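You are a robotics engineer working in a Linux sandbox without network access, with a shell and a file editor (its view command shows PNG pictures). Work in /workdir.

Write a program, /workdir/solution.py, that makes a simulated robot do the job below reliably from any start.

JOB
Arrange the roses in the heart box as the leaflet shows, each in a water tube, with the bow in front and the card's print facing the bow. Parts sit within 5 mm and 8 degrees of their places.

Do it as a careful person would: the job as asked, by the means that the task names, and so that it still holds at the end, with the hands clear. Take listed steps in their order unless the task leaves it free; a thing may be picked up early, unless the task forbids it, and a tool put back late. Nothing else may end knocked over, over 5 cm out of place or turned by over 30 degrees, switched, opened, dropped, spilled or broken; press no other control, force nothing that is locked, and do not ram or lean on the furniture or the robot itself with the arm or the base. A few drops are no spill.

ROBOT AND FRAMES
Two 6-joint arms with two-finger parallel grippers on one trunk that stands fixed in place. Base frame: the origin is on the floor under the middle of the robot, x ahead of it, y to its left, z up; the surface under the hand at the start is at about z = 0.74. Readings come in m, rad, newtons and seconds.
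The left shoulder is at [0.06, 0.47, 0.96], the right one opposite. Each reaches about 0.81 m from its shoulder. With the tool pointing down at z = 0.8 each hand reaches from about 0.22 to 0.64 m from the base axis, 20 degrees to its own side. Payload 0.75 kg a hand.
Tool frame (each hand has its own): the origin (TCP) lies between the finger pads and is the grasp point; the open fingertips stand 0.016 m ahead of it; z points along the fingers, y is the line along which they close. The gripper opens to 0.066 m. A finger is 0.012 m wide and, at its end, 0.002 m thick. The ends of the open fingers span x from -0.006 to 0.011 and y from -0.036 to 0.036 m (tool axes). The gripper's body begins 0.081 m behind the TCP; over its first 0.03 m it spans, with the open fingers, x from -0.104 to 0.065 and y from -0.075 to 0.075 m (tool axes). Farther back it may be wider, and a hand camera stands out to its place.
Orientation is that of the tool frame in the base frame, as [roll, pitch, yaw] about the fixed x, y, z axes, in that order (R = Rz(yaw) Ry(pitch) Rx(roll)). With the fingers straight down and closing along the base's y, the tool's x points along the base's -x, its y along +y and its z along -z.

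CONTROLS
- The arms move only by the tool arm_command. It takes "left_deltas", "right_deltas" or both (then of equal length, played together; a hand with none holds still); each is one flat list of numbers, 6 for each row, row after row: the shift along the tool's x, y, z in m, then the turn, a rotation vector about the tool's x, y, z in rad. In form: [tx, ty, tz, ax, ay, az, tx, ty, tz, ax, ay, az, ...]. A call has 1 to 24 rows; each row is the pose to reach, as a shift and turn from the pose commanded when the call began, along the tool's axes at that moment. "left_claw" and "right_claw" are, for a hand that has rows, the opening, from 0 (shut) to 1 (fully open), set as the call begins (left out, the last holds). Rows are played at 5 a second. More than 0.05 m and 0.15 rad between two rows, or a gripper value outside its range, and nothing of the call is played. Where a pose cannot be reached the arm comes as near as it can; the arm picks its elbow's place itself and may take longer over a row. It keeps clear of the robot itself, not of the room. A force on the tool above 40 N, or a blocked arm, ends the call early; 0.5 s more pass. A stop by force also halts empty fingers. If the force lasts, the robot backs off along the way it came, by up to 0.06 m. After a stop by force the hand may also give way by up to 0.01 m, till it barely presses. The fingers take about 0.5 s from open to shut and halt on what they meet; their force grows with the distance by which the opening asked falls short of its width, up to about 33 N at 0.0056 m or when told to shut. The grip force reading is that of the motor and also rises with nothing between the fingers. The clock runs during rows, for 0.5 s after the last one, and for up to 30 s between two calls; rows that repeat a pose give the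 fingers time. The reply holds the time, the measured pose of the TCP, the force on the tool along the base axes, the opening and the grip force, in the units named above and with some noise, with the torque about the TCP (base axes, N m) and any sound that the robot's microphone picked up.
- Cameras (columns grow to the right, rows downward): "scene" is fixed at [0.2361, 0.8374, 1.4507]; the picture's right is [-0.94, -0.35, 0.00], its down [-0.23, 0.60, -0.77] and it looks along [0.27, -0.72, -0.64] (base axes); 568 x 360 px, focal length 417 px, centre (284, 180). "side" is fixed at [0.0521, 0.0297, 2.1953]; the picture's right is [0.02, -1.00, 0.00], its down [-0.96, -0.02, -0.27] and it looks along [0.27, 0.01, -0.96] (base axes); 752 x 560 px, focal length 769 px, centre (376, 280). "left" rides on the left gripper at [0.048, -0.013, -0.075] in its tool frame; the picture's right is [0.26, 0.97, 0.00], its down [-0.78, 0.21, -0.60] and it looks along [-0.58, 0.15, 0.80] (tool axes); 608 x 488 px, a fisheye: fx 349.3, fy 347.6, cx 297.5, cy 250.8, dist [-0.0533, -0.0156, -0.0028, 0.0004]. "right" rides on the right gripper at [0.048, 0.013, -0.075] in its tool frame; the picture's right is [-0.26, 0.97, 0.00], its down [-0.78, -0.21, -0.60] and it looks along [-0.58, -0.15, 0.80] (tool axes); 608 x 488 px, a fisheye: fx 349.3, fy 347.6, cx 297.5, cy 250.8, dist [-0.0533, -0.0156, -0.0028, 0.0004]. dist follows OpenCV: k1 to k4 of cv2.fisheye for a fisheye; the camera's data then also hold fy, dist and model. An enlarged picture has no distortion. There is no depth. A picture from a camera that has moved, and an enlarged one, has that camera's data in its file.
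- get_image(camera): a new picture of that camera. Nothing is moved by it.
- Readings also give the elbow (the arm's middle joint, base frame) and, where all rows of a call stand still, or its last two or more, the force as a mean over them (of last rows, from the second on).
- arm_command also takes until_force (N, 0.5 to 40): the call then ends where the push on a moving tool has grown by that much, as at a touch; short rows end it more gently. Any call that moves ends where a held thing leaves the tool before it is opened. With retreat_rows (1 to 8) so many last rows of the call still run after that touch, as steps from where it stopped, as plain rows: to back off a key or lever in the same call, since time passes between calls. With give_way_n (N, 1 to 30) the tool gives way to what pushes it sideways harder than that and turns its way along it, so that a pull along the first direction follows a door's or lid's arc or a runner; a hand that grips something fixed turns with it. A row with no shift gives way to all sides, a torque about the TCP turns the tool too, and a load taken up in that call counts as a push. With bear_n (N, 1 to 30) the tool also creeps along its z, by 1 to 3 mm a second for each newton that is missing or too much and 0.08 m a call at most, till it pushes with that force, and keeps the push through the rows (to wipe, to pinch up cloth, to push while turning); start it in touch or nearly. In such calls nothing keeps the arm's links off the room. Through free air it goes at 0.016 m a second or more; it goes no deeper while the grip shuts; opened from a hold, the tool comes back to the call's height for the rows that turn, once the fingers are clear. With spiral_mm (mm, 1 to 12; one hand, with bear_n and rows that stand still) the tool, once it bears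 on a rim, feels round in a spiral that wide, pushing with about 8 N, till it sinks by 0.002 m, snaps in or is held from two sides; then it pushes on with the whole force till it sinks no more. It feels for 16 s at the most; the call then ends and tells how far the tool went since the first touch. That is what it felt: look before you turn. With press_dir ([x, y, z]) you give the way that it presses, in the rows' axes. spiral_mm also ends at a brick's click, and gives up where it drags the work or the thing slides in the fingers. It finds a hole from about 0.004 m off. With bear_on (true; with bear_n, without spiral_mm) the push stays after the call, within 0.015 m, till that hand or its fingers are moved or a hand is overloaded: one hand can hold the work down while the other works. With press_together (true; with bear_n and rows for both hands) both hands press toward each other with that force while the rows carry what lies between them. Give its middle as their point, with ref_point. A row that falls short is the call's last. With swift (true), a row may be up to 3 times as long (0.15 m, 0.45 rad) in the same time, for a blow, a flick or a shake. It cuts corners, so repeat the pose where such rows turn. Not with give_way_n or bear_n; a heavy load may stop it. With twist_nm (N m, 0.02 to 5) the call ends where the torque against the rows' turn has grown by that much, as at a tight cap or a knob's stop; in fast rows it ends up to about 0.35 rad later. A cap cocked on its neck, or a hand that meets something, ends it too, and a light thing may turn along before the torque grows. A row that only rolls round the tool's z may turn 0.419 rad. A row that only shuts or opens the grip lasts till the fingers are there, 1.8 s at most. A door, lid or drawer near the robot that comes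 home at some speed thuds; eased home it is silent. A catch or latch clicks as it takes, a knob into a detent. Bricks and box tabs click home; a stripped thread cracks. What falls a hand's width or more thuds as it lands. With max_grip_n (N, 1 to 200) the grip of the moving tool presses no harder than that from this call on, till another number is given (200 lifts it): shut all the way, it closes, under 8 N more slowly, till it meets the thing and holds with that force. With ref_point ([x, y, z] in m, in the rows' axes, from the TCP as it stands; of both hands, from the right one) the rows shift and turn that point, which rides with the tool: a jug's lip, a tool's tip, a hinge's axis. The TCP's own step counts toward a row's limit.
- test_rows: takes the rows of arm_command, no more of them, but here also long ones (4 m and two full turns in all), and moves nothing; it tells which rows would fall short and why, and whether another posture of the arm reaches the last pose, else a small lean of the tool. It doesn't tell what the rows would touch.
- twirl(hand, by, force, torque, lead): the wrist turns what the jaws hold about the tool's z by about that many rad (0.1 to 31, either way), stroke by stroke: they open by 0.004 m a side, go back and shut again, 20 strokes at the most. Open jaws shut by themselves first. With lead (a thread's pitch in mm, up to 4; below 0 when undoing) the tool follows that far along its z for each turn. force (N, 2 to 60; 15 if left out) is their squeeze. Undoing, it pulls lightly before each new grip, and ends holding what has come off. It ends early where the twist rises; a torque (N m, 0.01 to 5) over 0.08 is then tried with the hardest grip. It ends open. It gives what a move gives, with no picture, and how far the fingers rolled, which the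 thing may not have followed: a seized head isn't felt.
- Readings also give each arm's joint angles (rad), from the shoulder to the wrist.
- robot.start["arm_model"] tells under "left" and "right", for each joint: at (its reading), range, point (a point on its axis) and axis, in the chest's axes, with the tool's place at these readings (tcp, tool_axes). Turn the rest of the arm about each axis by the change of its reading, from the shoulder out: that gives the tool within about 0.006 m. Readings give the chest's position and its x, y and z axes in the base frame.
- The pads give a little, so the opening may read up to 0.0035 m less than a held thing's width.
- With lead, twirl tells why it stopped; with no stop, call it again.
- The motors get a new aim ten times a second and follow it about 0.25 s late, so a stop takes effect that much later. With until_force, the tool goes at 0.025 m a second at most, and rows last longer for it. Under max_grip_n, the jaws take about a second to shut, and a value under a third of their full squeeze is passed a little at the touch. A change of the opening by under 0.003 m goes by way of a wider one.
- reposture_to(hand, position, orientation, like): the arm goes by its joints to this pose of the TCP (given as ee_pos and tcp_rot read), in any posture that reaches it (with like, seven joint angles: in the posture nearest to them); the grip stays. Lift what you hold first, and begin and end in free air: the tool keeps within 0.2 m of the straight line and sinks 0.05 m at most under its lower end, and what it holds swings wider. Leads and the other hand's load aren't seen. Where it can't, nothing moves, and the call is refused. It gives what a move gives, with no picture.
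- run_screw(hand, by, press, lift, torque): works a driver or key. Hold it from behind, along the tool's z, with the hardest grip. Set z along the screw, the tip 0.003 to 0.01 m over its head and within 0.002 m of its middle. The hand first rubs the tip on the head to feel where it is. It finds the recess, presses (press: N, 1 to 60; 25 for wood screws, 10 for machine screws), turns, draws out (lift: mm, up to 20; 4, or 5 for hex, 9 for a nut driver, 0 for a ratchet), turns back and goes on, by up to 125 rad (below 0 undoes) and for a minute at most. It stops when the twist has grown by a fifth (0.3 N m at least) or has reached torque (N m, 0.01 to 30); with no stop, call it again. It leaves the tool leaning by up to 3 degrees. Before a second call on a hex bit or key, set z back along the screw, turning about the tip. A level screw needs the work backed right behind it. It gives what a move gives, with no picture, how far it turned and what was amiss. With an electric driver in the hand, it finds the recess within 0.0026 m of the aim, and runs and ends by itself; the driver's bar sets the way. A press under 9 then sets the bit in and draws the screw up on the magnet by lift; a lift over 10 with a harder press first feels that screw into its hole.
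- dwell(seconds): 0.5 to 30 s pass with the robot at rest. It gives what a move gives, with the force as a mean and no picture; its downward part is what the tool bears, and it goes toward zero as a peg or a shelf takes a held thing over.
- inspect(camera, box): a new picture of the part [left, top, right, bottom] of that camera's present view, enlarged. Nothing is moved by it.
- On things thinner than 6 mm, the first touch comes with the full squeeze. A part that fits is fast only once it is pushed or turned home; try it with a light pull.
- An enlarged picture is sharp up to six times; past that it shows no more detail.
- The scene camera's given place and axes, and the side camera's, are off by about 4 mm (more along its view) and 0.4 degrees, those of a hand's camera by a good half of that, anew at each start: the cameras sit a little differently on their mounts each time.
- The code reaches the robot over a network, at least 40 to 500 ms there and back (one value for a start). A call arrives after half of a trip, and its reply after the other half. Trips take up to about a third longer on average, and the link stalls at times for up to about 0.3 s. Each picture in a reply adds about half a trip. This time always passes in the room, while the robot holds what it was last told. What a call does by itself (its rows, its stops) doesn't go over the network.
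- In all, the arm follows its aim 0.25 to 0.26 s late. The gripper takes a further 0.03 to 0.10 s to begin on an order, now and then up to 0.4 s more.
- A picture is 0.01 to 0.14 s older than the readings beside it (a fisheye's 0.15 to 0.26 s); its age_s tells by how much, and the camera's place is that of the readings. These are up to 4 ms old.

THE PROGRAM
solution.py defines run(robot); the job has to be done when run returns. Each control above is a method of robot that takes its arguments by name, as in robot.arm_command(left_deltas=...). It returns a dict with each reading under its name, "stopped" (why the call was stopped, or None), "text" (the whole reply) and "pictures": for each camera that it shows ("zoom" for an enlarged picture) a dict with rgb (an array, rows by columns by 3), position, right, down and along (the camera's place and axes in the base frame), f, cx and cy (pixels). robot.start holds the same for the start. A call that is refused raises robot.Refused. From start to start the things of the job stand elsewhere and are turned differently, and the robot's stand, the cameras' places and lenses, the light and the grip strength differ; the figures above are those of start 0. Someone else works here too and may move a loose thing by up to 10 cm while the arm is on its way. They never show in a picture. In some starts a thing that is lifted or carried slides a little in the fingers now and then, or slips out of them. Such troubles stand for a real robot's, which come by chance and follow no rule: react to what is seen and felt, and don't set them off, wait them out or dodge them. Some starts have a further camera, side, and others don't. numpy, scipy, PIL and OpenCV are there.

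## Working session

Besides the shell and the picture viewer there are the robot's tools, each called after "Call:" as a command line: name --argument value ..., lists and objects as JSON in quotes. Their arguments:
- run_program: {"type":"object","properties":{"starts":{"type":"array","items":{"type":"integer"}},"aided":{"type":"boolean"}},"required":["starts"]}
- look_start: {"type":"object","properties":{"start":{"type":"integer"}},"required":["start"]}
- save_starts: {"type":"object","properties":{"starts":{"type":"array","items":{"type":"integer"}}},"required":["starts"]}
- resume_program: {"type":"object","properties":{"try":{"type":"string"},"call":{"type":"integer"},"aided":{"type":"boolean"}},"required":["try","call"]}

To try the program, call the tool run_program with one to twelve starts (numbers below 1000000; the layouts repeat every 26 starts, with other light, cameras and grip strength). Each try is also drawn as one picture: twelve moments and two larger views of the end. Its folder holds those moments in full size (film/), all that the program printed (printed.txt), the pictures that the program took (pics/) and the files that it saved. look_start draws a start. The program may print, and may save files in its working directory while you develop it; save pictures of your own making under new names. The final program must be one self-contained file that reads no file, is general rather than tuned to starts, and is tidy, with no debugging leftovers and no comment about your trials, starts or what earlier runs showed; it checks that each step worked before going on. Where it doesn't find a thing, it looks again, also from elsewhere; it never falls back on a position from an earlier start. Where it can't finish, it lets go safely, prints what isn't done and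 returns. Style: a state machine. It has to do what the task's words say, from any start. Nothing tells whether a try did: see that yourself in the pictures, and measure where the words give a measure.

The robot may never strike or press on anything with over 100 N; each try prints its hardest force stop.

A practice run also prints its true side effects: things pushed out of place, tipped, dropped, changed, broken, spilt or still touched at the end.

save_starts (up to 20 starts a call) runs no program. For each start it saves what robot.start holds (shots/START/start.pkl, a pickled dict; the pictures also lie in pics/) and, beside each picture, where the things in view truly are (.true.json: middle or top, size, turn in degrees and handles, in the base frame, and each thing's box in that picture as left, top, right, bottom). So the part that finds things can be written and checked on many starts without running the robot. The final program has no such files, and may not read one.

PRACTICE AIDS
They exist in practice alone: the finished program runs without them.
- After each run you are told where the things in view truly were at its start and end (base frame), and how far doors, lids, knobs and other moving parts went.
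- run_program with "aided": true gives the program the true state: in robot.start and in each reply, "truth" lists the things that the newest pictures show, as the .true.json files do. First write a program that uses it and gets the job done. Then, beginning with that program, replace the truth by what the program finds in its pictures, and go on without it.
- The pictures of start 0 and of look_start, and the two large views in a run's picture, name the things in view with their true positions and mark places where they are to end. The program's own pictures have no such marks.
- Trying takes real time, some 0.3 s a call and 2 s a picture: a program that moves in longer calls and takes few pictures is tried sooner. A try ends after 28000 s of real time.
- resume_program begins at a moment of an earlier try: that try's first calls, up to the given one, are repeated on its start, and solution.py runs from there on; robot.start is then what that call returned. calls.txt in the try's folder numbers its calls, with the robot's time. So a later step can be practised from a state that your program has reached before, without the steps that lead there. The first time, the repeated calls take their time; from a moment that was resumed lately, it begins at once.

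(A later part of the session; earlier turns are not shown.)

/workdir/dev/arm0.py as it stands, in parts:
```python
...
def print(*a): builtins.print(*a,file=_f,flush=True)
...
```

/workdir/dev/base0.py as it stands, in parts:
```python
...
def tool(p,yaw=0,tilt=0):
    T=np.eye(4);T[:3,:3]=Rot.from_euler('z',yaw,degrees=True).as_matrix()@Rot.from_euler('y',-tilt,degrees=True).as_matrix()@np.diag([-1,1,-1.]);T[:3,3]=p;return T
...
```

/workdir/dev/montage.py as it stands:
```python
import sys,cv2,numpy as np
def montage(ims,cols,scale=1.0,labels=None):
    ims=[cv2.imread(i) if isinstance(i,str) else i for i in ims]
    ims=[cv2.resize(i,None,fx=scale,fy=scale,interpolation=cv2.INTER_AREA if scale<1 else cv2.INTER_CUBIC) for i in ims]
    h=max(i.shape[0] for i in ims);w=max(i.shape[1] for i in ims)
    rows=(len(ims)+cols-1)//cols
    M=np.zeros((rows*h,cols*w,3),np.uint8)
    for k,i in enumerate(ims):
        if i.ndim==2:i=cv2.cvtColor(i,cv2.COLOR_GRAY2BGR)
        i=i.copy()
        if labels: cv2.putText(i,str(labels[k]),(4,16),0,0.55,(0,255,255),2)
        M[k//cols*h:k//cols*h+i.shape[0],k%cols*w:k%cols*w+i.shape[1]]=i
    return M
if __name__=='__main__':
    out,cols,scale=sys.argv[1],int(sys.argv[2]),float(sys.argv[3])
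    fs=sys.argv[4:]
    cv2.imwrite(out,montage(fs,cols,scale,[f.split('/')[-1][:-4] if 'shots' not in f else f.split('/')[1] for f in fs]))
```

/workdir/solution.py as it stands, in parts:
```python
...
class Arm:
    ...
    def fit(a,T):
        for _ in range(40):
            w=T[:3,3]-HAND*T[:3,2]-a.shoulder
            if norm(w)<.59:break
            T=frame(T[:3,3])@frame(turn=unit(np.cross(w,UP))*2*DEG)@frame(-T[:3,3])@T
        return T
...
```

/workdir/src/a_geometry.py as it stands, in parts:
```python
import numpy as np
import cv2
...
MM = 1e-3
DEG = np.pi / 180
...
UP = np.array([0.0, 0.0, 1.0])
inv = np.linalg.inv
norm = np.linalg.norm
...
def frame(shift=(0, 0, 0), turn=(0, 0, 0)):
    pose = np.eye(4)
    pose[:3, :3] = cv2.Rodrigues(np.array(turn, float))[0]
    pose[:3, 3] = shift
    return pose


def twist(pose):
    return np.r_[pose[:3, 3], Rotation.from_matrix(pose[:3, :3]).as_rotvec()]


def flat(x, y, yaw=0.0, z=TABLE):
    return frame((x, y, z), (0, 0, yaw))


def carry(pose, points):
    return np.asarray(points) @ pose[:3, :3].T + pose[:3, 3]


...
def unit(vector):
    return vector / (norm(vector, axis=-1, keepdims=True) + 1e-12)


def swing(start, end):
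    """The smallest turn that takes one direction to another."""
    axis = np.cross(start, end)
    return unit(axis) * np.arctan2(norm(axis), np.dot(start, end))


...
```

View /workdir/out/a.png

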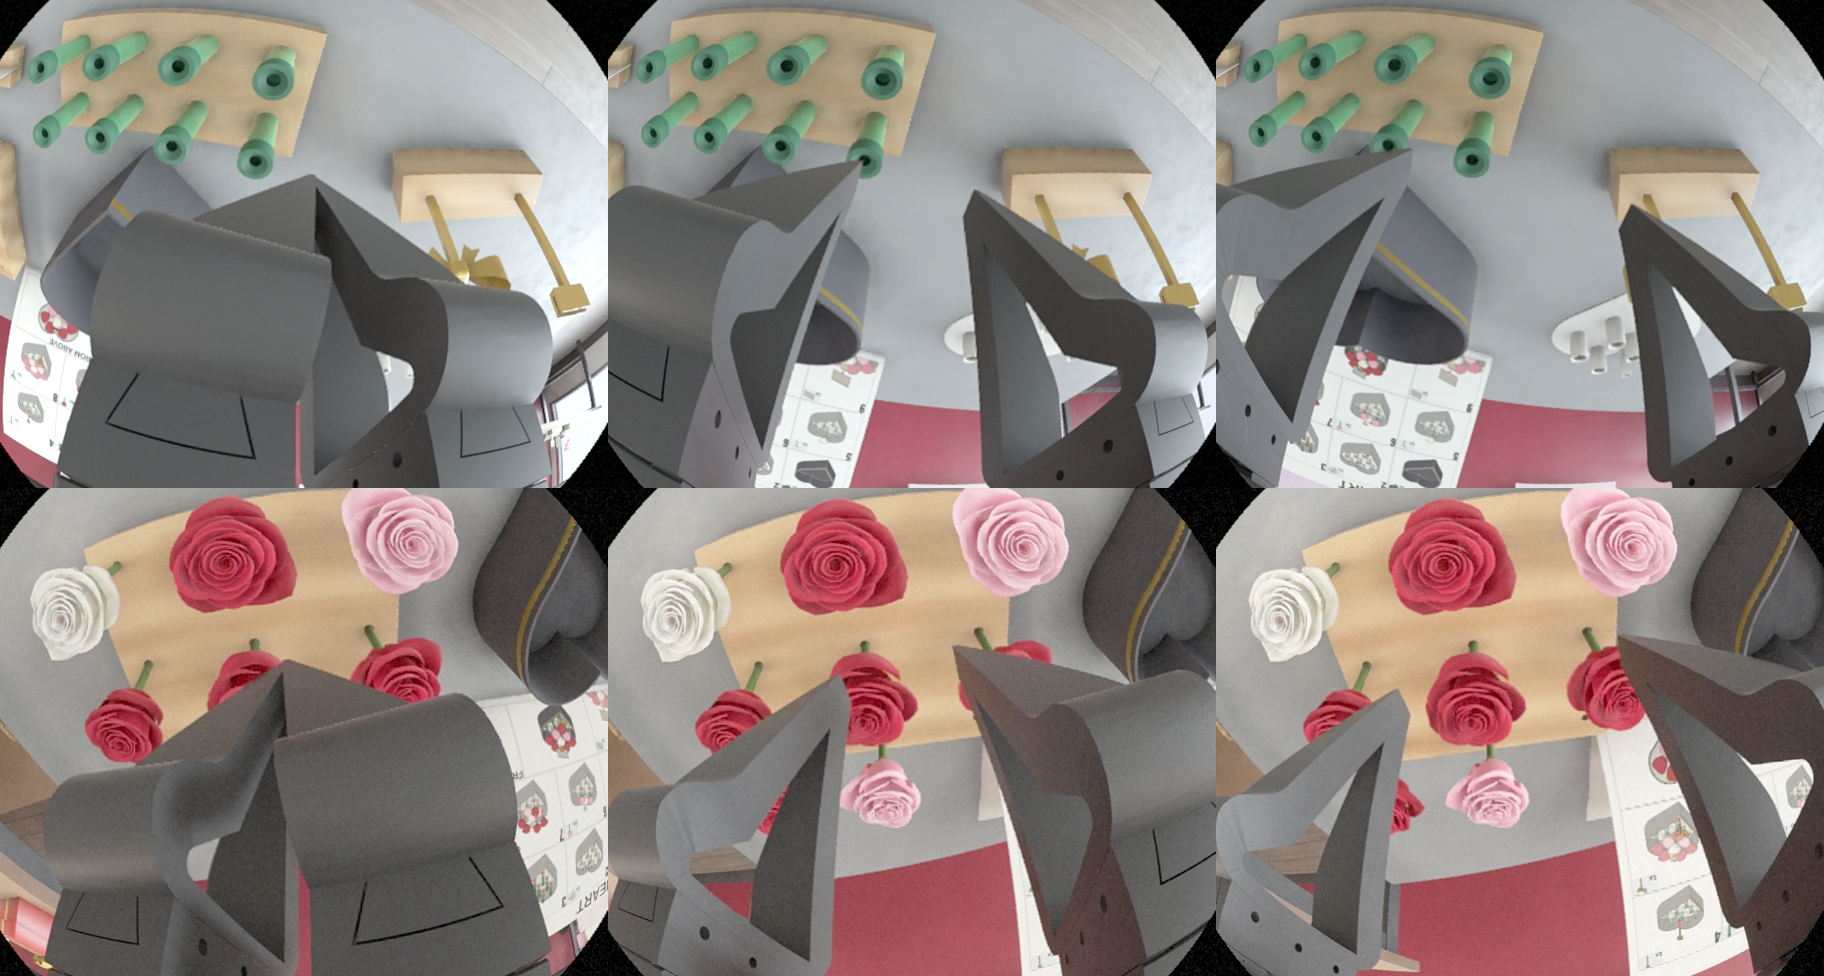

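```bash
cd /workdir
cat > src/b_vision.py <<'E'
# ---------------------------------------------------------------- pictures

class View:
    """A picture of a hand's camera, placed by that arm's present calibration."""

    def __init__(self, arm, picture):
        self.arm, self.gap, self.raw = arm, arm.gap, picture["rgb"]
        self.read = camera_pose(picture) @ inv(arm.given_mount)
        self.focal = np.array([picture["f"], picture.get("fy", picture["f"])])
        self.centre = np.array([picture["cx"], picture["cy"]]) - 0.5
        self.lens = picture["dist"] if picture.get("model") == "fisheye" else None
        self.size = np.array(self.raw.shape[1::-1])
        self.place()

    def place(self):
        self.tool = self.arm.corrected(self.read)
        self.pose = self.tool @ self.arm.mount
        self.eye = self.pose[:3, 3]

    def bend(self, angle):
        return 1 + sum(k * angle ** (2 * i + 2) for i, k in enumerate(self.lens))

    def project(self, points):
        local = (points - self.eye) @ self.pose[:3, :3]
        if self.lens is None:
            return local[..., :2] / np.maximum(local[..., 2:], MM) * self.focal + self.centre
        radius = norm(local[..., :2], axis=-1, keepdims=True) + 1e-12
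        angle = np.minimum(np.arctan2(radius, local[..., 2:]), 1.4)
        return local[..., :2] * (angle * self.bend(angle) / radius) * self.focal + self.centre

    def rays(self, pixels):
        plane = (np.asarray(pixels, float) - self.centre) / self.focal
        if self.lens is not None:
            angle = radius = np.clip(norm(plane, axis=-1, keepdims=True), 1e-9, 1.15)
            for _ in range(12):
                angle = radius / self.bend(angle)
            plane = unit(plane) * np.tan(angle)
        return unit(np.concatenate([plane, np.ones_like(plane[..., :1])], -1)) @ self.pose[:3, :3].T

    def on_level(self, pixels, z):
        rays = self.rays(pixels)
        return self.eye + rays * (z - self.eye[2]) / np.minimum(rays[..., 2:], -0.02)

    def scale(self, point):
        """Pixels to the metre at a point."""
        return self.focal[0] / norm(point - self.eye)

    def cover(self, solids):
        """The pixels that convex solids cover."""
        mask = np.zeros(self.raw.shape[:2], np.uint8)
        for solid in solids:
            pixels = np.clip(self.project(solid), -9e3, 9e3).round().astype(np.int32)
            cv2.fillConvexPoly(mask, cv2.convexHull(pixels), 1)
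        return mask

    @cached_property
    def clear(self):
        """1 where neither a finger nor the lens's rim hides the room."""
        hidden = self.cover(carry(self.tool, part) for part in finger_solids(self.gap))
        if self.lens is not None:
            rows, columns = np.indices(hidden.shape)
            hidden[np.hypot(columns - self.centre[0], rows - self.centre[1]) > 0.93 * self.focal[0]] = 1
        return 1 - cv2.dilate(hidden, disc(3 if self.arm.knows_fingers else 14)).astype(np.float32)

    @cached_property
    def rgb(self):
        return cv2.GaussianBlur(self.raw * self.arm.gains.astype(np.float32), (0, 0), 0.7)

    def blend(self, *weights):
        return self.rgb @ np.float32(weights) / (self.rgb.sum(2) + 45)

    @cached_property
    def colour(self):
        return np.log(self.rgb + 20)

    @cached_property
    def light(self):
        return np.log(self.rgb.mean(2) + 20)

    @cached_property
    def green(self):
        return np.clip(np.minimum(self.blend(-6, 6, 0), self.blend(0, 12, -12)), 0, 1)

    @cached_property
    def gold(self):
        return np.clip(np.minimum(self.blend(-12, 21, -9), self.blend(8, -3, -5)), 0, 1)

    @cached_property
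    def rosy(self):
        return np.clip(np.minimum(self.blend(7, -15, 8), self.blend(10, -10, 0)), 0, 1)

    @cached_property
    def warm(self):
        return np.clip(self.blend(7, 0, -7), 0, 1)


def camera_pose(picture):
    axes = np.array([picture["right"], picture["down"], picture["along"]]).T
    return frame(picture["position"], Rotation.from_matrix(axes).as_rotvec())


def disc(radius):
    reach = int(radius)
    return (np.hypot(*np.mgrid[-reach:reach + 1, -reach:reach + 1]) <= radius).astype(np.uint8)


def sample(image, pixels, outside=cv2.BORDER_CONSTANT):
    spots = np.float32(pixels)
    if spots.ndim == 2:
        return sample(image, spots[:, None], outside)[:, 0] if len(spots) else np.zeros(0)
    return cv2.remap(image, spots, None, cv2.INTER_LINEAR, borderMode=outside)


class Plan:
    """A square of the table as seen from straight above: rows along x, columns along y."""

    def __init__(self, centre, half, step):
        self.step = step
        ticks = np.arange(-half, half + step / 2, step)
        self.xy = np.dstack(np.meshgrid(centre[0] + ticks, centre[1] + ticks, indexing="ij"))

    def level(self, view, image, z):
        """The image laid on the level z, and where that is in sight."""
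        pixels = view.project(np.dstack([self.xy, np.full(self.xy.shape[:2], z)]))
        return sample(image, pixels, cv2.BORDER_REPLICATE), sample(view.clear, pixels)

    def mean(self, image, outer, inner=0.0):
        """Means over a disc or ring about each cell."""
        reach = int(outer / self.step) + 1
        radius = np.hypot(*np.mgrid[-reach:reach + 1, -reach:reach + 1])
        kernel = np.clip(outer / self.step - radius + 0.5, 0, 1)
        if inner:
            kernel -= np.clip(inner / self.step - radius + 0.5, 0, 1)
        return cv2.filter2D(image, -1, np.float32(kernel / kernel.sum()))

    def search(self, layers, yaws):
        """Where a pattern scores best. A layer is a score map and the pattern's points on it."""
        best = (-np.inf, None)
        size = len(self.xy)
        rim = int(max(norm(points[:, :2], axis=1).max() for _, points in layers) / self.step) + 2
        padded = [np.pad(score, rim) for score, _ in layers]
        for yaw in yaws:
            total = np.zeros((size, size), np.float32)
            for score, (_, points) in zip(padded, layers):
                for i, j in (carry(flat(0, 0, yaw), points)[:, :2] / self.step).round().astype(int) + rim:
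                    total += score[i:i + size, j:j + size]
            if total.max() > best[0]:
                best = total.max(), flat(*self.xy.reshape(-1, 2)[total.argmax()], yaw)
        return best[1], best[0] / sum(len(points) for _, points in layers)


# ---------------------------------------------------------------- fitting shapes to edges

Edges = namedtuple("Edges", "view image points normals")
Fit = namedtuple("Fit", "pose support count information")


def loop_edges(view, image, pose, loop):
    """The edge points of a closed curve, inside which the image is high."""
    pixels = view.project(carry(pose, loop))
    along = unit(np.roll(pixels, -1, 0) - np.roll(pixels, 1, 0))
    normals = along[:, ::-1] * [1, -1]
    return Edges(view, image, loop, normals * np.sign(np.sum(normals * (pixels - pixels.mean(0)))))


def line_edges(view, image, pose, start, end, count):
    points = np.linspace(start, end, count)
    along = unit(np.gradient(view.project(carry(pose, points)), axis=0))
    return Edges(view, image, points, along[:, ::-1] * [1, -1])


def outline_edges(view, image, pose, solids, spacing=2 * MM):
    """The silhouette of a body made of convex solids, inside which the image is high."""
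    eye = carry(inv(pose), view.eye)
    facing = frame(turn=swing(UP, unit(np.vstack(solids).mean(0) - eye)))[:3, :3]

    def picture(points):
        local = (points - eye) @ facing
        return np.float32(1e3 * local[:, :2] / local[:, 2:])

    hulls = [solid[cv2.convexHull(picture(solid), returnPoints=False)[:, 0]] for solid in solids]
    parts = []
    for hull in hulls:
        edges = loop_edges(view, image, pose, resample(hull, spacing))
        for other in (picture(other) for other in hulls if other is not hull):
            edges = only(edges, [cv2.pointPolygonTest(other, spot, True) < -3 for spot in picture(edges.points).tolist()])
        parts.append(edges)
    return Edges(view, image, np.vstack([e.points for e in parts]), np.vstack([e.normals for e in parts]))


def resample(loop, spacing):
    loop = np.vstack([loop, loop[:1]])
    length = np.r_[0, np.cumsum(norm(np.diff(loop, axis=0), axis=1))]
    marks = np.linspace(0, length[-1], max(8, int(length[-1] / spacing)), endpoint=False)
    return np.column_stack([np.interp(marks, length, column) for column in loop.T])


def only(edges, keep):
    keep = np.array(keep, bool)
    return edges._replace(points=edges.points[keep], normals=edges.normals[keep])


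def unhidden(edges, pose, hidden):
    return only(edges, sample(np.float32(hidden), edges.view.project(carry(pose, edges.points))) < 0.1)


def match_edges(edges, pose, reach, behind_fingers):
    """Looks across each edge point for the steepest fall of the image; gives the pixel and a weight."""
    view = edges.view
    pixels = view.project(carry(pose, edges.points))
    keep = np.all((pixels > 3) & (pixels < view.size - 4), axis=1)
    if behind_fingers:
        keep &= sample(view.clear, pixels) > 0.9
    edges, pixels = only(edges, keep), pixels[keep]
    if not keep.any():
        return edges, pixels, np.zeros(0)
    grain = np.sqrt(view.focal[0] / 350)
    count = int(max(2 * reach * view.scale(carry(pose, edges.points.mean(0))) / grain, 3)) + 4
    steps = np.arange(-count, count + 1) * grain / 2
    values = sample(edges.image, pixels[:, None] + edges.normals[:, None] * steps[:, None], cv2.BORDER_REPLICATE)
    fall = -2 * ndimage.gaussian_filter1d(values, 1.5, axis=1, order=1, mode="nearest")
    if fall.ndim == 3:
        fall = norm(fall, axis=2)
    peak = (fall[:, 3:-3] >= fall[:, 2:-4]) & (fall[:, 3:-3] > fall[:, 4:-2])
    best = 3 + np.argmax(peak * (np.sqrt(np.maximum(fall, 0)) * (1 - 0.5 * abs(steps / steps[-1])))[:, 3:-3], axis=1)
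    rows = np.arange(len(best))
    before, top, after = (fall[rows, best + k] for k in (-1, 0, 1))
    between = np.clip((after - before) / (2 * (2 * top - before - after) + 1e-9), -0.5, 0.5)
    found = pixels + edges.normals * (steps[best] + between * grain / 2)[:, None]
    return edges, found, np.clip(top / 0.04 - 0.25, 0, 1) * peak[rows, best - 3]


def fit_shape(shape, guess, slack, reaches=(5 * MM, 3 * MM, 1.5 * MM), behind_fingers=True):
    """Moves a pose till the edges shape(pose) lie on those of the pictures.

    slack is how far the guess may be off, as shifts and turns in its own axes.
    """
    slack = np.array(slack, float)
    free = np.flatnonzero(slack)
    state = np.zeros(6)
    support, count, information = 0.0, 0, np.zeros((6, 6))

    def posed(state):
        return guess @ frame(state[:3], state[3:])

    for reach in reaches:
        matches = [match_edges(edges, posed(state), reach, behind_fingers) for edges in shape(posed(state))]
        matches = [match for match in matches if len(match[2])]
        if not matches:
            return Fit(guess, 0.0, 0, information)
        strength = np.concatenate([weights for _, _, weights in matches])
        pixel = np.concatenate([np.full(len(w), 1 / e.view.scale(carry(guess, e.points.mean(0)))) for e, _, w in matches])

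        def misses(state):
            pose = posed(state)
            return pixel * np.concatenate([np.sum((e.view.project(carry(pose, e.points)) - found) * e.normals, 1)
                                           for e, found, _ in matches])

        noise = np.hypot(pixel, 0.3 * MM)
        for width in (1.0, 0.5, 0.25, 0.2):
            miss = misses(state)
            slope = np.column_stack([(misses(state + 1e-5 * np.eye(6)[k]) - miss) / 1e-5 for k in free])
            weights = strength / (1 + (miss / np.maximum(width * reach, 0.7 * pixel)) ** 2) ** 2 / noise ** 2
            information[np.ix_(free, free)] = slope.T @ (slope * weights[:, None])
            state[free] -= np.linalg.solve(information[np.ix_(free, free)] + np.diag(slack[free] ** -2),
                                           slope.T @ (weights * miss) + state[free] / slack[free] ** 2)
        support, count = np.mean(strength * (abs(misses(state)) < 1.5 * noise)), len(strength)
    return Fit(posed(state), support, count, information)


E
sed -i 's/^import numpy as np/from collections import namedtuple\nfrom functools import cached_property\n\nimport numpy as np/' src/a_geometry.py
cat > src/a_parts.py <<'E'
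# ---------------------------------------------------------------- the shapes of the parts

def circle(radius, z, centre=(0, 0), count=24):
    angle = np.arange(count) * 2 * np.pi / count
    return np.column_stack([centre[0] + radius * np.cos(angle), centre[1] + radius * np.sin(angle), np.full(count, z)])


def cylinder(radius, low, high, centre=(0, 0)):
    return np.vstack([circle(radius, low, centre), circle(radius, high, centre)])


def rectangle(half_x, half_y, z):
    return np.array([[half_x, half_y, z], [-half_x, half_y, z], [-half_x, -half_y, z], [half_x, -half_y, z]])


def block(half_x, half_y, low, high):
    return np.vstack([rectangle(half_x, half_y, low), rectangle(half_x, half_y, high)])


def heart(radius, z, spacing=6 * MM):
    """A heart's outline about the middle socket; x runs from the point to the cleft."""
    angle = np.linspace(-np.arcsin(LOBE[1] / radius), 135 * DEG, 40)
    lobe = np.column_stack([LOBE[0] + radius * np.cos(angle), LOBE[1] + radius * np.sin(angle), np.full(40, z)])
    point = [LOBE[0] - LOBE[1] - radius * np.sqrt(2), 0, z]
    return resample(np.vstack([lobe, point, lobe[:0:-1] * [1, -1, 1]]), spacing)


def finger_solids(gap):
    """Slices of both fingers, in the tool's frame."""
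    cuts = [np.array([[x, gap / 2 + y * MM, z * MM] for x in (-half * MM, half * MM) for y in (0, thick)])
            for z, half, thick in FINGER]
    return [np.vstack(pair) * [1, side, 1] for side in (1, -1) for pair in zip(cuts, cuts[1:])]


FINGER = [(16, 6, 2), (-4, 10.5, 12), (-24, 15, 22), (-44, 20, 32), (-56, 28, 36), (-75, 28, 38)]
LOBE = np.array([-1.1, 46.2]) * MM
SOCKETS = np.array([[0, 0, 0], [-1, -1, 0], [-1, 1, 0], [1, -1, 0], [1, 1, 0], [0, -2, 0], [0, 2, 0], [-2, 0, 0]]) * 38.89 * MM


E
cat > dev/off.py <<'E'
import json,glob,pickle,sys,os
sys.path.insert(0,'/workdir/dev')
from montage import montage
for _f in sorted(glob.glob('/workdir/src/*.py')): exec(compile(open(_f).read(),_f,'exec'))
np.set_printoptions(suppress=True,linewidth=170,precision=2)
def loadpic(f):
    d=json.load(open(f[:-4]+'.json'));d['rgb']=cv2.imread(f)[:,:,::-1].copy();return d
def readpose(r,h): return frame(r[h+'_ee_pos'],Rotation.from_euler('xyz',r[h+'_tcp_rot']).as_rotvec())
class FakeArm:
    def __init__(s,start,name):
        st=pickle.load(open(f'/workdir/shots/{start}/start.pkl','rb'));s.name=name
        s.given_mount=inv(readpose(st,name))@camera_pose(st['pictures'][name]);s.mount=s.given_mount.copy();s.gap=.066;s.gains=np.ones(3);s.knows_fingers=False;s.B=np.eye(4);s.E=np.eye(4)
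    def corrected(s,r): return s.B@r@s.E
def draw(view,edges,pose,k=2,img=None,col=(0,255,255),gamma=.7):
    if img is None: img=cv2.resize((255*(view.raw[:,:,::-1]/255)**gamma).astype(np.uint8),None,fx=k,fy=k,interpolation=cv2.INTER_CUBIC)
    for e in edges:
        if hasattr(e,'view') and e.view is not view: continue
        P=e.points if hasattr(e,'points') else e
        for u in view.project(carry(pose,P)):
            if abs(u).max()<5e3: cv2.circle(img,tuple(int(x) for x in ((u+.5)*k-.5)*8),8 if k>1 else 6,col,-1,cv2.LINE_AA,3)
    return img
def crop(img,view,P,k,pad=20,size=None):
    u=view.project(P);a=np.clip(u.min(0)-pad,0,view.size-10);b=np.clip(u.max(0)+pad,a+5,view.size)
    c=img[int(a[1]*k):int(b[1]*k),int(a[0]*k):int(b[0]*k)]
    if size: f=size/max(c.shape[:2]);c=cv2.resize(c,None,fx=f,fy=f,interpolation=cv2.INTER_AREA if f<1 else cv2.INTER_CUBIC)
    return c
def vv(T): return twist(T)*np.r_[[1e3]*3,[1/DEG]*3]
E
cat > dev/t6.py <<'E'
from off import *
import off
v=View(FakeArm(0,'left'),loadpic('runs/003_start0/pics/006_zoom.png'));v.clear=np.ones(v.raw.shape[:2],np.float32)
c=v.onz=None
G=flat(*v.on_level([346,164],.78)[:2],12.55*DEG)
def ls(build,x0,reach,n=4):
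    x=np.array(x0,float)
    for it in range(n):
        ms=[]
        for e,pose in build(x):
            idx=np.arange(len(e.points));u=e.view.project(carry(pose,e.points));keep=np.all((u>3)&(u<e.view.size-4),1)
            e2,f,w=match_edges(e,pose,reach/(it+1),False);ms.append((keep,e2.normals,f,w))
        r=least_squares(lambda y:np.concatenate([np.sum((e.view.project(carry(p,e.points[k]))-f)*N,1)*w for (e,p),(k,N,f,w) in zip(build(y),ms)]+[(y-x0)*.1]),x,loss='cauchy',f_scale=.5);x=r.x
    print('res',np.median(abs(r.fun)));return x
def hb(x):
    P=G@frame((x[0]*MM,x[1]*MM,0),(0,0,x[2]*DEG));out=[]
    for s in SOCKETS: out.append((loop_edges(v,-v.light,P,circle(x[3]*MM,.0385,s)),P))
    a=np.linspace(25,130,30)*DEG;lob=np.c_[x[4]+x[6]*np.cos(a),x[5]+x[6]*np.sin(a),0*a+3]*MM
    tip=np.array([x[4]-x[5]-x[6]*2**.5,0,3])*MM;e=np.array([x[4]-x[6]*.7071,x[5]+x[6]*.7071,3])*MM
    h=np.vstack([lob,np.linspace(e,tip,22)[:-1]]);out.append((loop_edges(v,v.light,P,np.vstack([h,h[::-1]*[1,-1,1]])),P));return out
if __name__=='__main__':
  print(ls(hb,[0,0,0,8,-1.1,46.2,65.3],4*MM))
  for name,fs,o0 in (('left',('050','052','054'),(1,-1,1)),('right',('057','059','061'),(1,0,1))):
    a=FakeArm(0,name);vs=[]
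    for f,g in zip(fs,(0,.033,.066)):
        a.gap=g;vs.append(View(a,loadpic(f'runs/005_start0/pics/{f}_{name}.png')))
    sg=1 if name=='left' else -1
    def tri(us,side):
        return least_squares(lambda p:np.concatenate([w.project(carry(w.tool,p*MM+[0,side*w.gap/2,0]))-u for w,u in zip(vs,us) if u]),[0,0,0]).x
    if name=='left':
        for us,side in (([(317,176),(365,190),(419,205)],1),([None,(355,217),(404,230)],1),([None,(374,470),(432,465)],1),([(445,283),(528,303),None],1),([(313,175),(252,161),(196,150)],-1),([(194,219),(140,199),None],-1),([(140,212),(18,187),None],-1),([None,(404,470),(449,463)],1)): print(tri(us,side))
    def fb(x):
        out=[]
        for w in vs:
            P=w.tool@frame(x[:3]*MM)
            for s in (1,-1):
                def pt(X,Y,h): return np.array([X,s*(w.gap*500+Y),16-h])*MM
                w0,s1,t0,s2,u=x[3:8]
                out.append((line_edges(w,w.colour,P,pt(w0+s2*.03,t0+u*.03,3),pt(w0+s2*.35,t0+u*.35,35),20),P))
                if w.gap:
                    out.append((line_edges(w,w.colour,P,pt(-w0-s1*.04,0,4),pt(-w0-s1*.55,0,55),25),P))
                    out.append((line_edges(w,w.colour,P,pt(w0+s1*.06,0,6),pt(w0+s1*.35,0,35),15),P))
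                    out.append((line_edges(w,w.colour,P,pt(-3,0,0),pt(3,0,0),8),P))
        return out
    x=ls(fb,[*o0,5,25,1.5,25,40],3*MM,6);print(name,x,vv(a.given_mount))
    ims=[]
    for w in vs:
        E=[(e,p) for e,p in fb(x) if e.view is w];im=draw(w,[e for e,p in E],E[0][1],1)
        m=w.cover(carry(E[0][1],s) for s in finger_solids(w.gap));cv2.drawContours(im,cv2.findContours(m,0,1)[0],-1,(0,0,255));ims.append(im)
    if name=='left':cv2.imwrite('out/a.png',montage(ims,3))
E
python3 dev/t6.py
```

```text
res 0.1722938397013562
[-0.91  0.51  0.12  8.18  0.94 46.83 65.67]
[ 9.04  3.03 14.38]
[ 1.13  0.85 10.59]
[-24.08   8.   -54.31]
[ 26.7   11.13 -47.82]
[10.44  1.69 11.65]
[ -3.7  -26.98   1.33]
[ 29.65 -22.54 -50.52]
[-36.32  23.72 -51.  ]
res 0.2427743016963238
left [ 3.67  0.51  3.53  5.73 20.31 -4.26 20.92 43.04] [ 47.41 -12.38 -76.03 -31.16 -24.01  72.51]
res 0.3115971756323709
right [ 2.19  0.06 -1.17  8.11 23.55  0.09 21.18 42.42] [ 47.03  12.97 -74.92 -25.66 -33.35 100.86]
```

View /workdir/out/a.png

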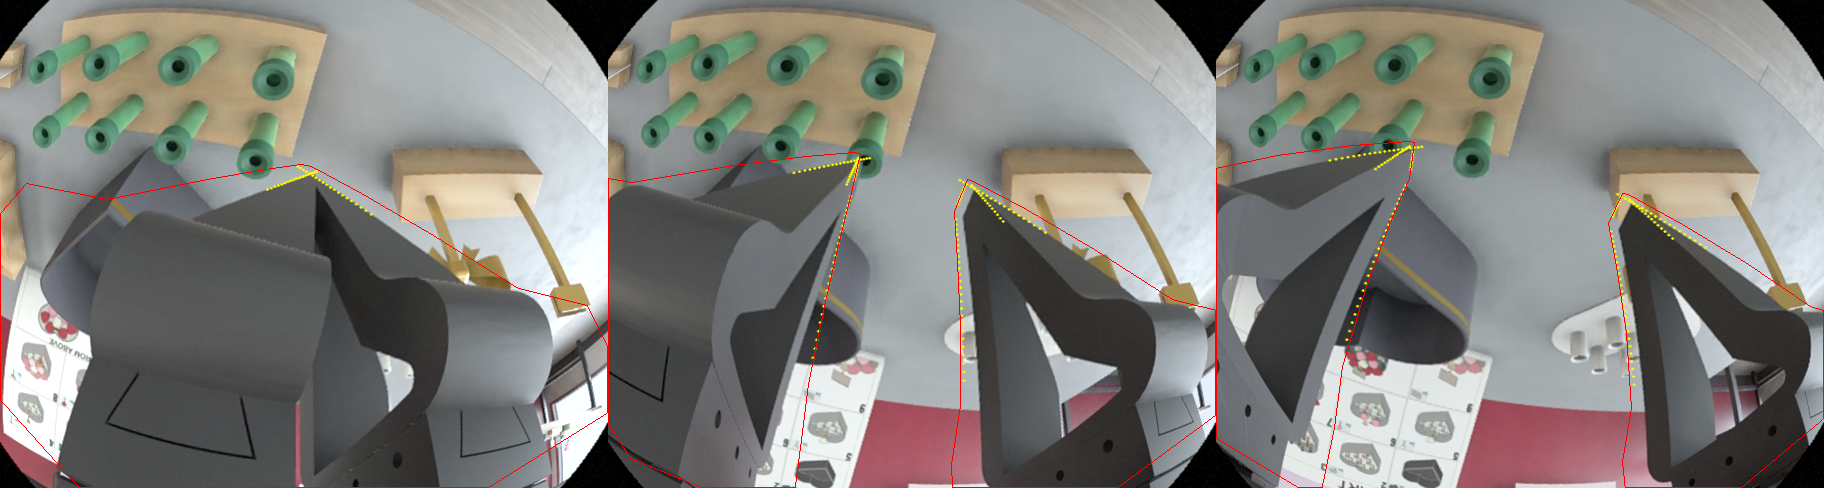

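```bash
cd /workdir && cat > dev/t7.py <<'E'
from off import *
out=[]
for name in ('left','right'):
    M=np.array([vv(FakeArm(s,name).given_mount) for s in range(26)]);print(M.mean(0),M.std(0))
    for s in (0,2,8,10,11,12,16,19):
        ims=np.array([cv2.imread(f) for f in sorted(glob.glob(f'runs/008_start{s}/pics/*_{name}.png'))]).astype(np.float32)
        m=(255*(ims.mean(0)/255)**.7).astype(np.uint8)[120:300,140:470].copy()
        for x in range(0,330,30): m[::3,x]=(0,255,255)
        for y in range(0,180,30): m[y,::3]=(0,255,255)
        out.append(m)
cv2.imwrite('out/a.png',montage(out,4,1.3))
E
python3 dev/t7.py
```

```text
[ 47.71 -12.65 -75.89 -31.15 -23.97  72.42] [0.23 0.16 0.14 0.08 0.06 0.07]
[ 47.76  12.62 -74.97 -25.69 -33.36 100.79] [0.35 0.29 0.15 0.07 0.06 0.07]
```

View /workdir/out/a.png

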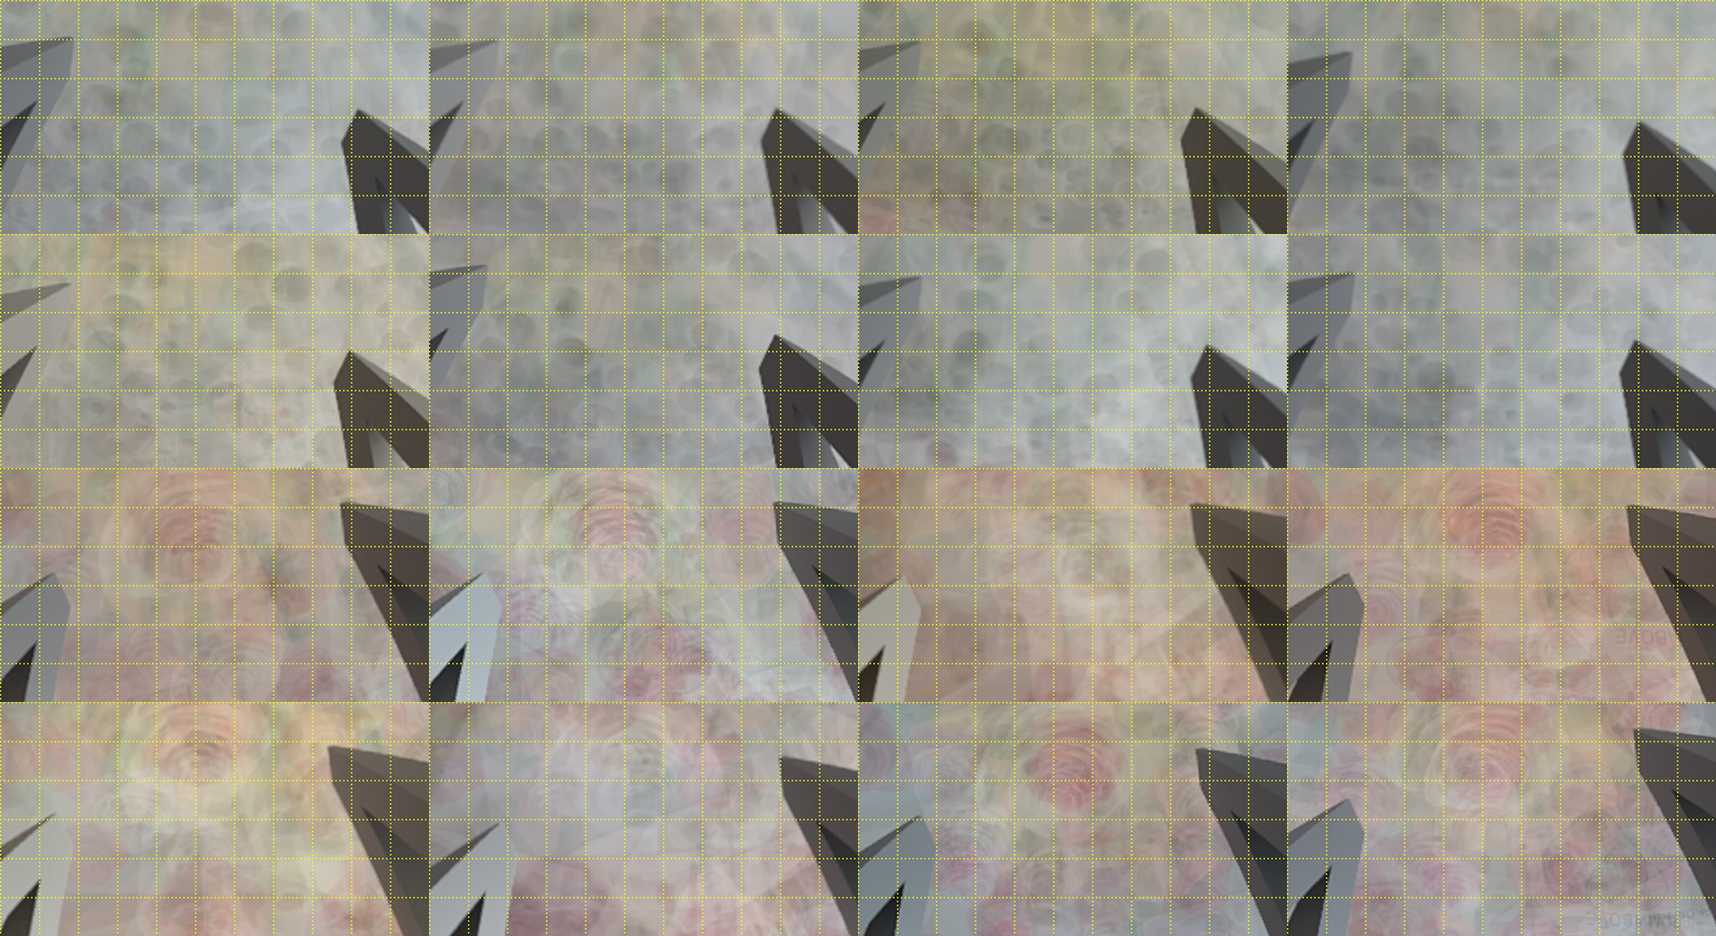

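```bash
cd /workdir && cat > dev/t8.py <<'E'
from off import *
from t6 import ls
S=(0,2,8,10,11,12,16,19);vs=[]
for name in ('left','right'):
    for s in S:
        a=FakeArm(s,name);W=[View(a,loadpic(f)) for f in sorted(glob.glob(f'runs/008_start{s}/pics/*_{name}.png'))]
        st=np.array([w.colour for w in W]);w=W[0];w.img=np.dstack([st.mean(0),st.std(0).sum(2)]);vs.append(w)
w=vs[0]
def ony(u,y):
    e=carry(inv(w.tool),w.eye);d=w.tool[:3,:3].T@w.rays(u);return (e+d*(y*MM-e[1])/d[1])*1e3
def tri(u1,u2): return least_squares(lambda p:np.r_[w.project(carry(w.tool,p*MM))-u1,w.project(carry(w.tool,p*MM*[1,-1,1]))-u2],[0,30,0]).x
print(tri((416,204),(196,148)),tri((403,229),(194,180)),ony((416,204),33),ony((403,229),33),ony((196,148),-33),ony((194,180),-33))
def fb(x):
    out=[]
    for i,w in enumerate(vs):
        P=w.tool@frame(x[12+3*i:15+3*i]*MM*.1)
        for s in (1,-1):
            def L(a,b,n,t0=.05,t1=1): a=np.array(a)*[1,s,1]*MM;b=np.array(b)*[1,s,1]*MM;out.append((line_edges(w,w.img,P,a+t0*(b-a),a+t1*(b-a),n),P))
            L((8,x[0],x[1]),(-2,x[2],x[3]),8,.15,.85);L((x[4],x[5],14),(x[6],x[7],-20),16);L((x[8],x[9],14),(x[10],x[11],-40),20)
    return out
x0=np.r_[33,15,33,15,9,34,17,47,-3.5,33,-19,38,np.zeros(48)]
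def one(i):
    w=vs[i];return fit_shape(lambda P:[e for e,p in fb(x0) if e.view is w],w.tool,[2*MM]*3+[0]*3,(4*MM,3*MM,2*MM,1*MM),False)
for rep in range(2):
    x0[12:]=0;F=[one(i) for i in range(16)];x0[12:]=np.ravel([vv(inv(w.tool)@f.pose)[:3]*10 for w,f in zip(vs,F)]);print([round(f.support,2) for f in F])
    x0=ls(fb,x0,2*MM,2);print(x0[:12]);o=x0[12:].reshape(-1,3)*.1;print(o.T,o[:8].mean(0),o[8:].mean(0))
cv2.imwrite('out/a.png',montage([draw(w,[e for e,p in fb(x0) if e.view is w],[p for e,p in fb(x0) if e.view is w][0],1) for w in (vs[0],vs[3],vs[12])],3))
E
time python3 dev/t8.py
```

```text
[14.59 29.16  2.23] [ 6.58 28.28  0.98] [11.16 33.    9.32] [ 1.69 33.    9.85] [  7.48 -33.    20.18] [ -5.39 -33.    23.93]
[np.float32(0.83), np.float32(0.9), np.float32(0.97), np.float32(0.9), np.float32(0.57), np.float32(0.88), np.float32(0.91), np.float32(0.92), np.float32(0.91), np.float32(0.9), np.float32(0.91), np.float32(0.92), np.float32(0.91), np.float32(0.97), np.float32(0.95), np.float32(0.94)]
res 0.17705280796947137
[ 32.84  14.67  32.6   14.12   9.02  35.05  15.81  49.88  -0.9   32.66 -20.66  38.3 ]
[[ 0.83 -0.4  -1.39 -1.6   1.13  2.1  -0.03  0.4   1.11  1.92  2.31 -0.29 -1.59 -3.91 -2.74  3.54]
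 [ 1.54  0.13 -1.5   1.03 -1.42 -2.21 -0.28 -0.12  0.19  0.41 -2.1   0.39 -1.88  1.49 -0.35  2.06]
 [-1.66  1.72  2.8  -3.68 -6.21 -0.95 -1.37  0.46  0.04 -0.78 -0.7   2.69  4.28  1.02  2.71  1.56]] [ 0.13 -0.35 -1.11] [0.04 0.03 1.35]
[np.float32(1.0), np.float32(1.0), np.float32(1.0), np.float32(1.0), np.float32(0.75), np.float32(1.0), np.float32(1.0), np.float32(1.0), np.float32(1.0), np.float32(1.0), np.float32(1.0), np.float32(1.0), np.float32(0.98), np.float32(1.0), np.float32(1.0), np.float32(0.61)]
res 0.17223373544577553
[ 32.79  14.6   32.57  14.01   9.06  34.98  15.84  49.85  -0.78  32.61 -20.55  38.25]
[[ 0.95 -0.42 -1.4  -1.61  1.11  2.09 -0.04  0.39  1.1   1.9   2.3  -0.3  -1.6  -3.92 -2.75  3.52]
 [ 1.54  0.11 -1.51  1.01 -1.43 -2.23 -0.3  -0.13  0.2   0.42 -2.08  0.41 -1.86  1.5  -0.33  2.07]
 [-0.89  1.69  2.76 -3.72 -6.26 -0.98 -1.4   0.43  0.01 -0.79 -0.72  2.67  4.25  0.99  2.67  1.55]] [ 0.13 -0.37 -1.05] [0.03 0.04 1.33]
real	0m31.702s
user	0m34.442s
sys	0m0.683s
```

View /workdir/out/a.png

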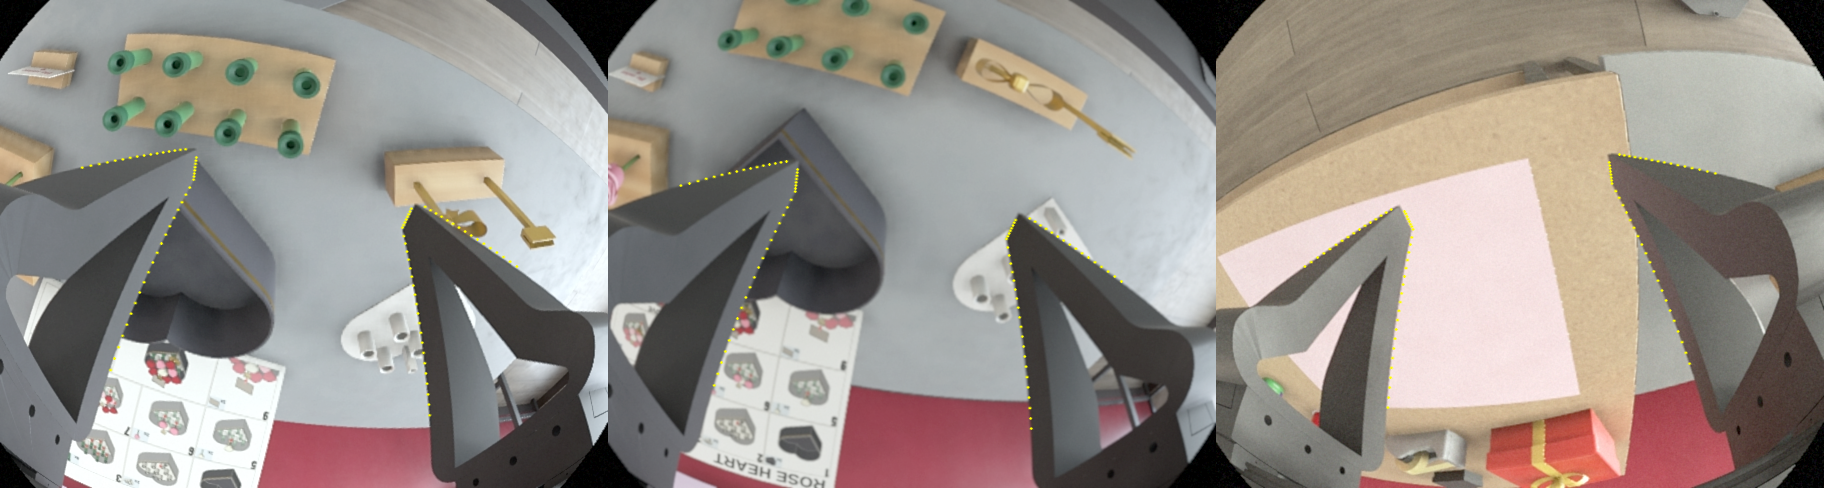

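```bash
cd /workdir
cat > dev/t9.py <<'E'
from off import *
from t6 import ls
Ts,fs,S=pickle.load(open('out/ins.pkl','rb'));a=FakeArm(0,'left');vs=[View(a,loadpic(f)) for f in fs]
G=[v.pose@inv(T)@frame((0,.0433,0),(0,0,89.55*DEG)) for v,T in zip(vs,Ts)]
K=[0,1,3,4,5,7];vs=[vs[k] for k in K];G=[G[k] for k in K];cache={}
def vis(key,e,P):
    if key not in cache: cache[key]=sample(e.view.clear,e.view.project(carry(P,e.points)))>.9
    return only(e,cache[key]),P
def hb(x):
    out=[]
    for i,(v,g) in enumerate(zip(vs,G)):
        y=x[10+6*i:16+6*i];P=g@frame(y[:3]*MM,y[3:]*DEG)
        E=[loop_edges(v,-v.light,P,circle(x[0]*MM,x[1]*MM,s,12)) for s in SOCKETS]
        for c in (x[5],x[6]): E.append(loop_edges(v,-v.light,P,resample(rectangle(x[7]*MM,x[7]*MM,x[8]*MM),1)+[c*MM,0,0]))
        out.append(vis((i,0),Edges(v,-v.light,np.vstack([e.points for e in E]),np.vstack([e.normals for e in E])),P))
        an=np.linspace(25,130,20)*DEG;lob=np.c_[x[2]+x[4]*np.cos(an),x[3]+x[4]*np.sin(an),0*an+3]*MM
        tip=np.array([x[2]-x[3]-x[4]*2**.5,0,3])*MM;e=np.array([x[2]-x[4]*.7071,x[3]+x[4]*.7071,3])*MM
        h=np.vstack([lob,np.linspace(e,tip,22)[:-1]]);out.append(vis((i,1),loop_edges(v,v.light,P,np.vstack([h,h[::-1]*[1,-1,1]])),P))
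    return out
x=ls(hb,np.r_[8.15,40,.9,46.5,65.3,32.5,-120,3.5,49,0,np.zeros(36)],3*MM,3);print(x[:10])
vs=[View(a,loadpic(f'runs/006_start0/pics/{f}_zoom.png')) for f in ('017','021')]
RK=np.array([[i*.048,j*.048,0] for i in(-.5,.5) for j in (-1.5,-.5,.5,1.5)])
a.E=frame((-.002,0,0),np.array([.1,.35,-2.6])*DEG);ims=[]
for v in vs:
    v.place();res=[]
    for rb in (7.25,7.5,7.75,8):
      for hc in (10,12,14):
        sol=[cylinder(r*MM,l*MM,h*MM,c) for c in RK for r,l,h in ((9.5,83-hc,83),(rb,30,80))]
        f=fit_shape(lambda P:[only(e,e.points[:,2]>.036) for e in [outline_edges(v,v.green,P,sol)]],flat(.3565,.0332,4*DEG),[.01]*3+[.05]*3);res.append((round(f.support,3),rb,hc,f.pose,sol))
    res.sort(key=lambda r:-r[0]);print([r[:3] for r in res[:5]]);P=res[0][3];print(vv(P))
    ims.append(draw(v,[outline_edges(v,v.green,P,res[0][4])],P,1));v.P=P
def tri(vs,us): 
    r=least_squares(lambda p:np.concatenate([v.project(carry(v.P,p*MM))-u for v,u in zip(vs,us)]),[0,0,0]);return r.x,abs(r.fun).max().round(1)
print(tri(vs,[np.array([404,744-486])/.8,np.array([917-486,711-486])/.8]),tri(vs,[np.array([404,744-486])/.8,np.array([809-486,584-486])/.8]))
cv2.imwrite('out/a.png',montage(ims,2))
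cv2.imwrite('out/b.png',montage([cv2.imread(f'runs/006_start0/pics/{f}_zoom.png')[200:,x:x+450] for f,x in (('003',20),('007',150),('010',150),('014',50))],2,2))
E
time python3 dev/t9.py
```

```text
res 0.13777968278272246
[   7.95   38.25    0.89   46.84   65.69   32.51 -119.02    2.66   48.69    0.  ]
[(np.float32(0.957), 7.5, 10), (np.float32(0.957), 7.5, 12), (np.float32(0.926), 7.75, 10), (np.float32(0.922), 7.75, 12), (np.float32(0.921), 7.25, 12)]
[353.78  32.74 741.75   0.17   0.03   3.73]
[(np.float32(1.0), 7.25, 10), (np.float32(1.0), 7.25, 12), (np.float32(0.994), 7.5, 10), (np.float32(0.994), 7.5, 12), (np.float32(0.984), 7.75, 10)]
[357.2   32.68 743.05   0.42  -0.5    3.72]
(array([ 36.53, 102.12,  -7.15]), np.float64(67.6)) (array([-44.96,  92.76,  27.78]), np.float64(1.1))
real	0m38.678s
user	0m43.383s
sys	0m0.088s
```

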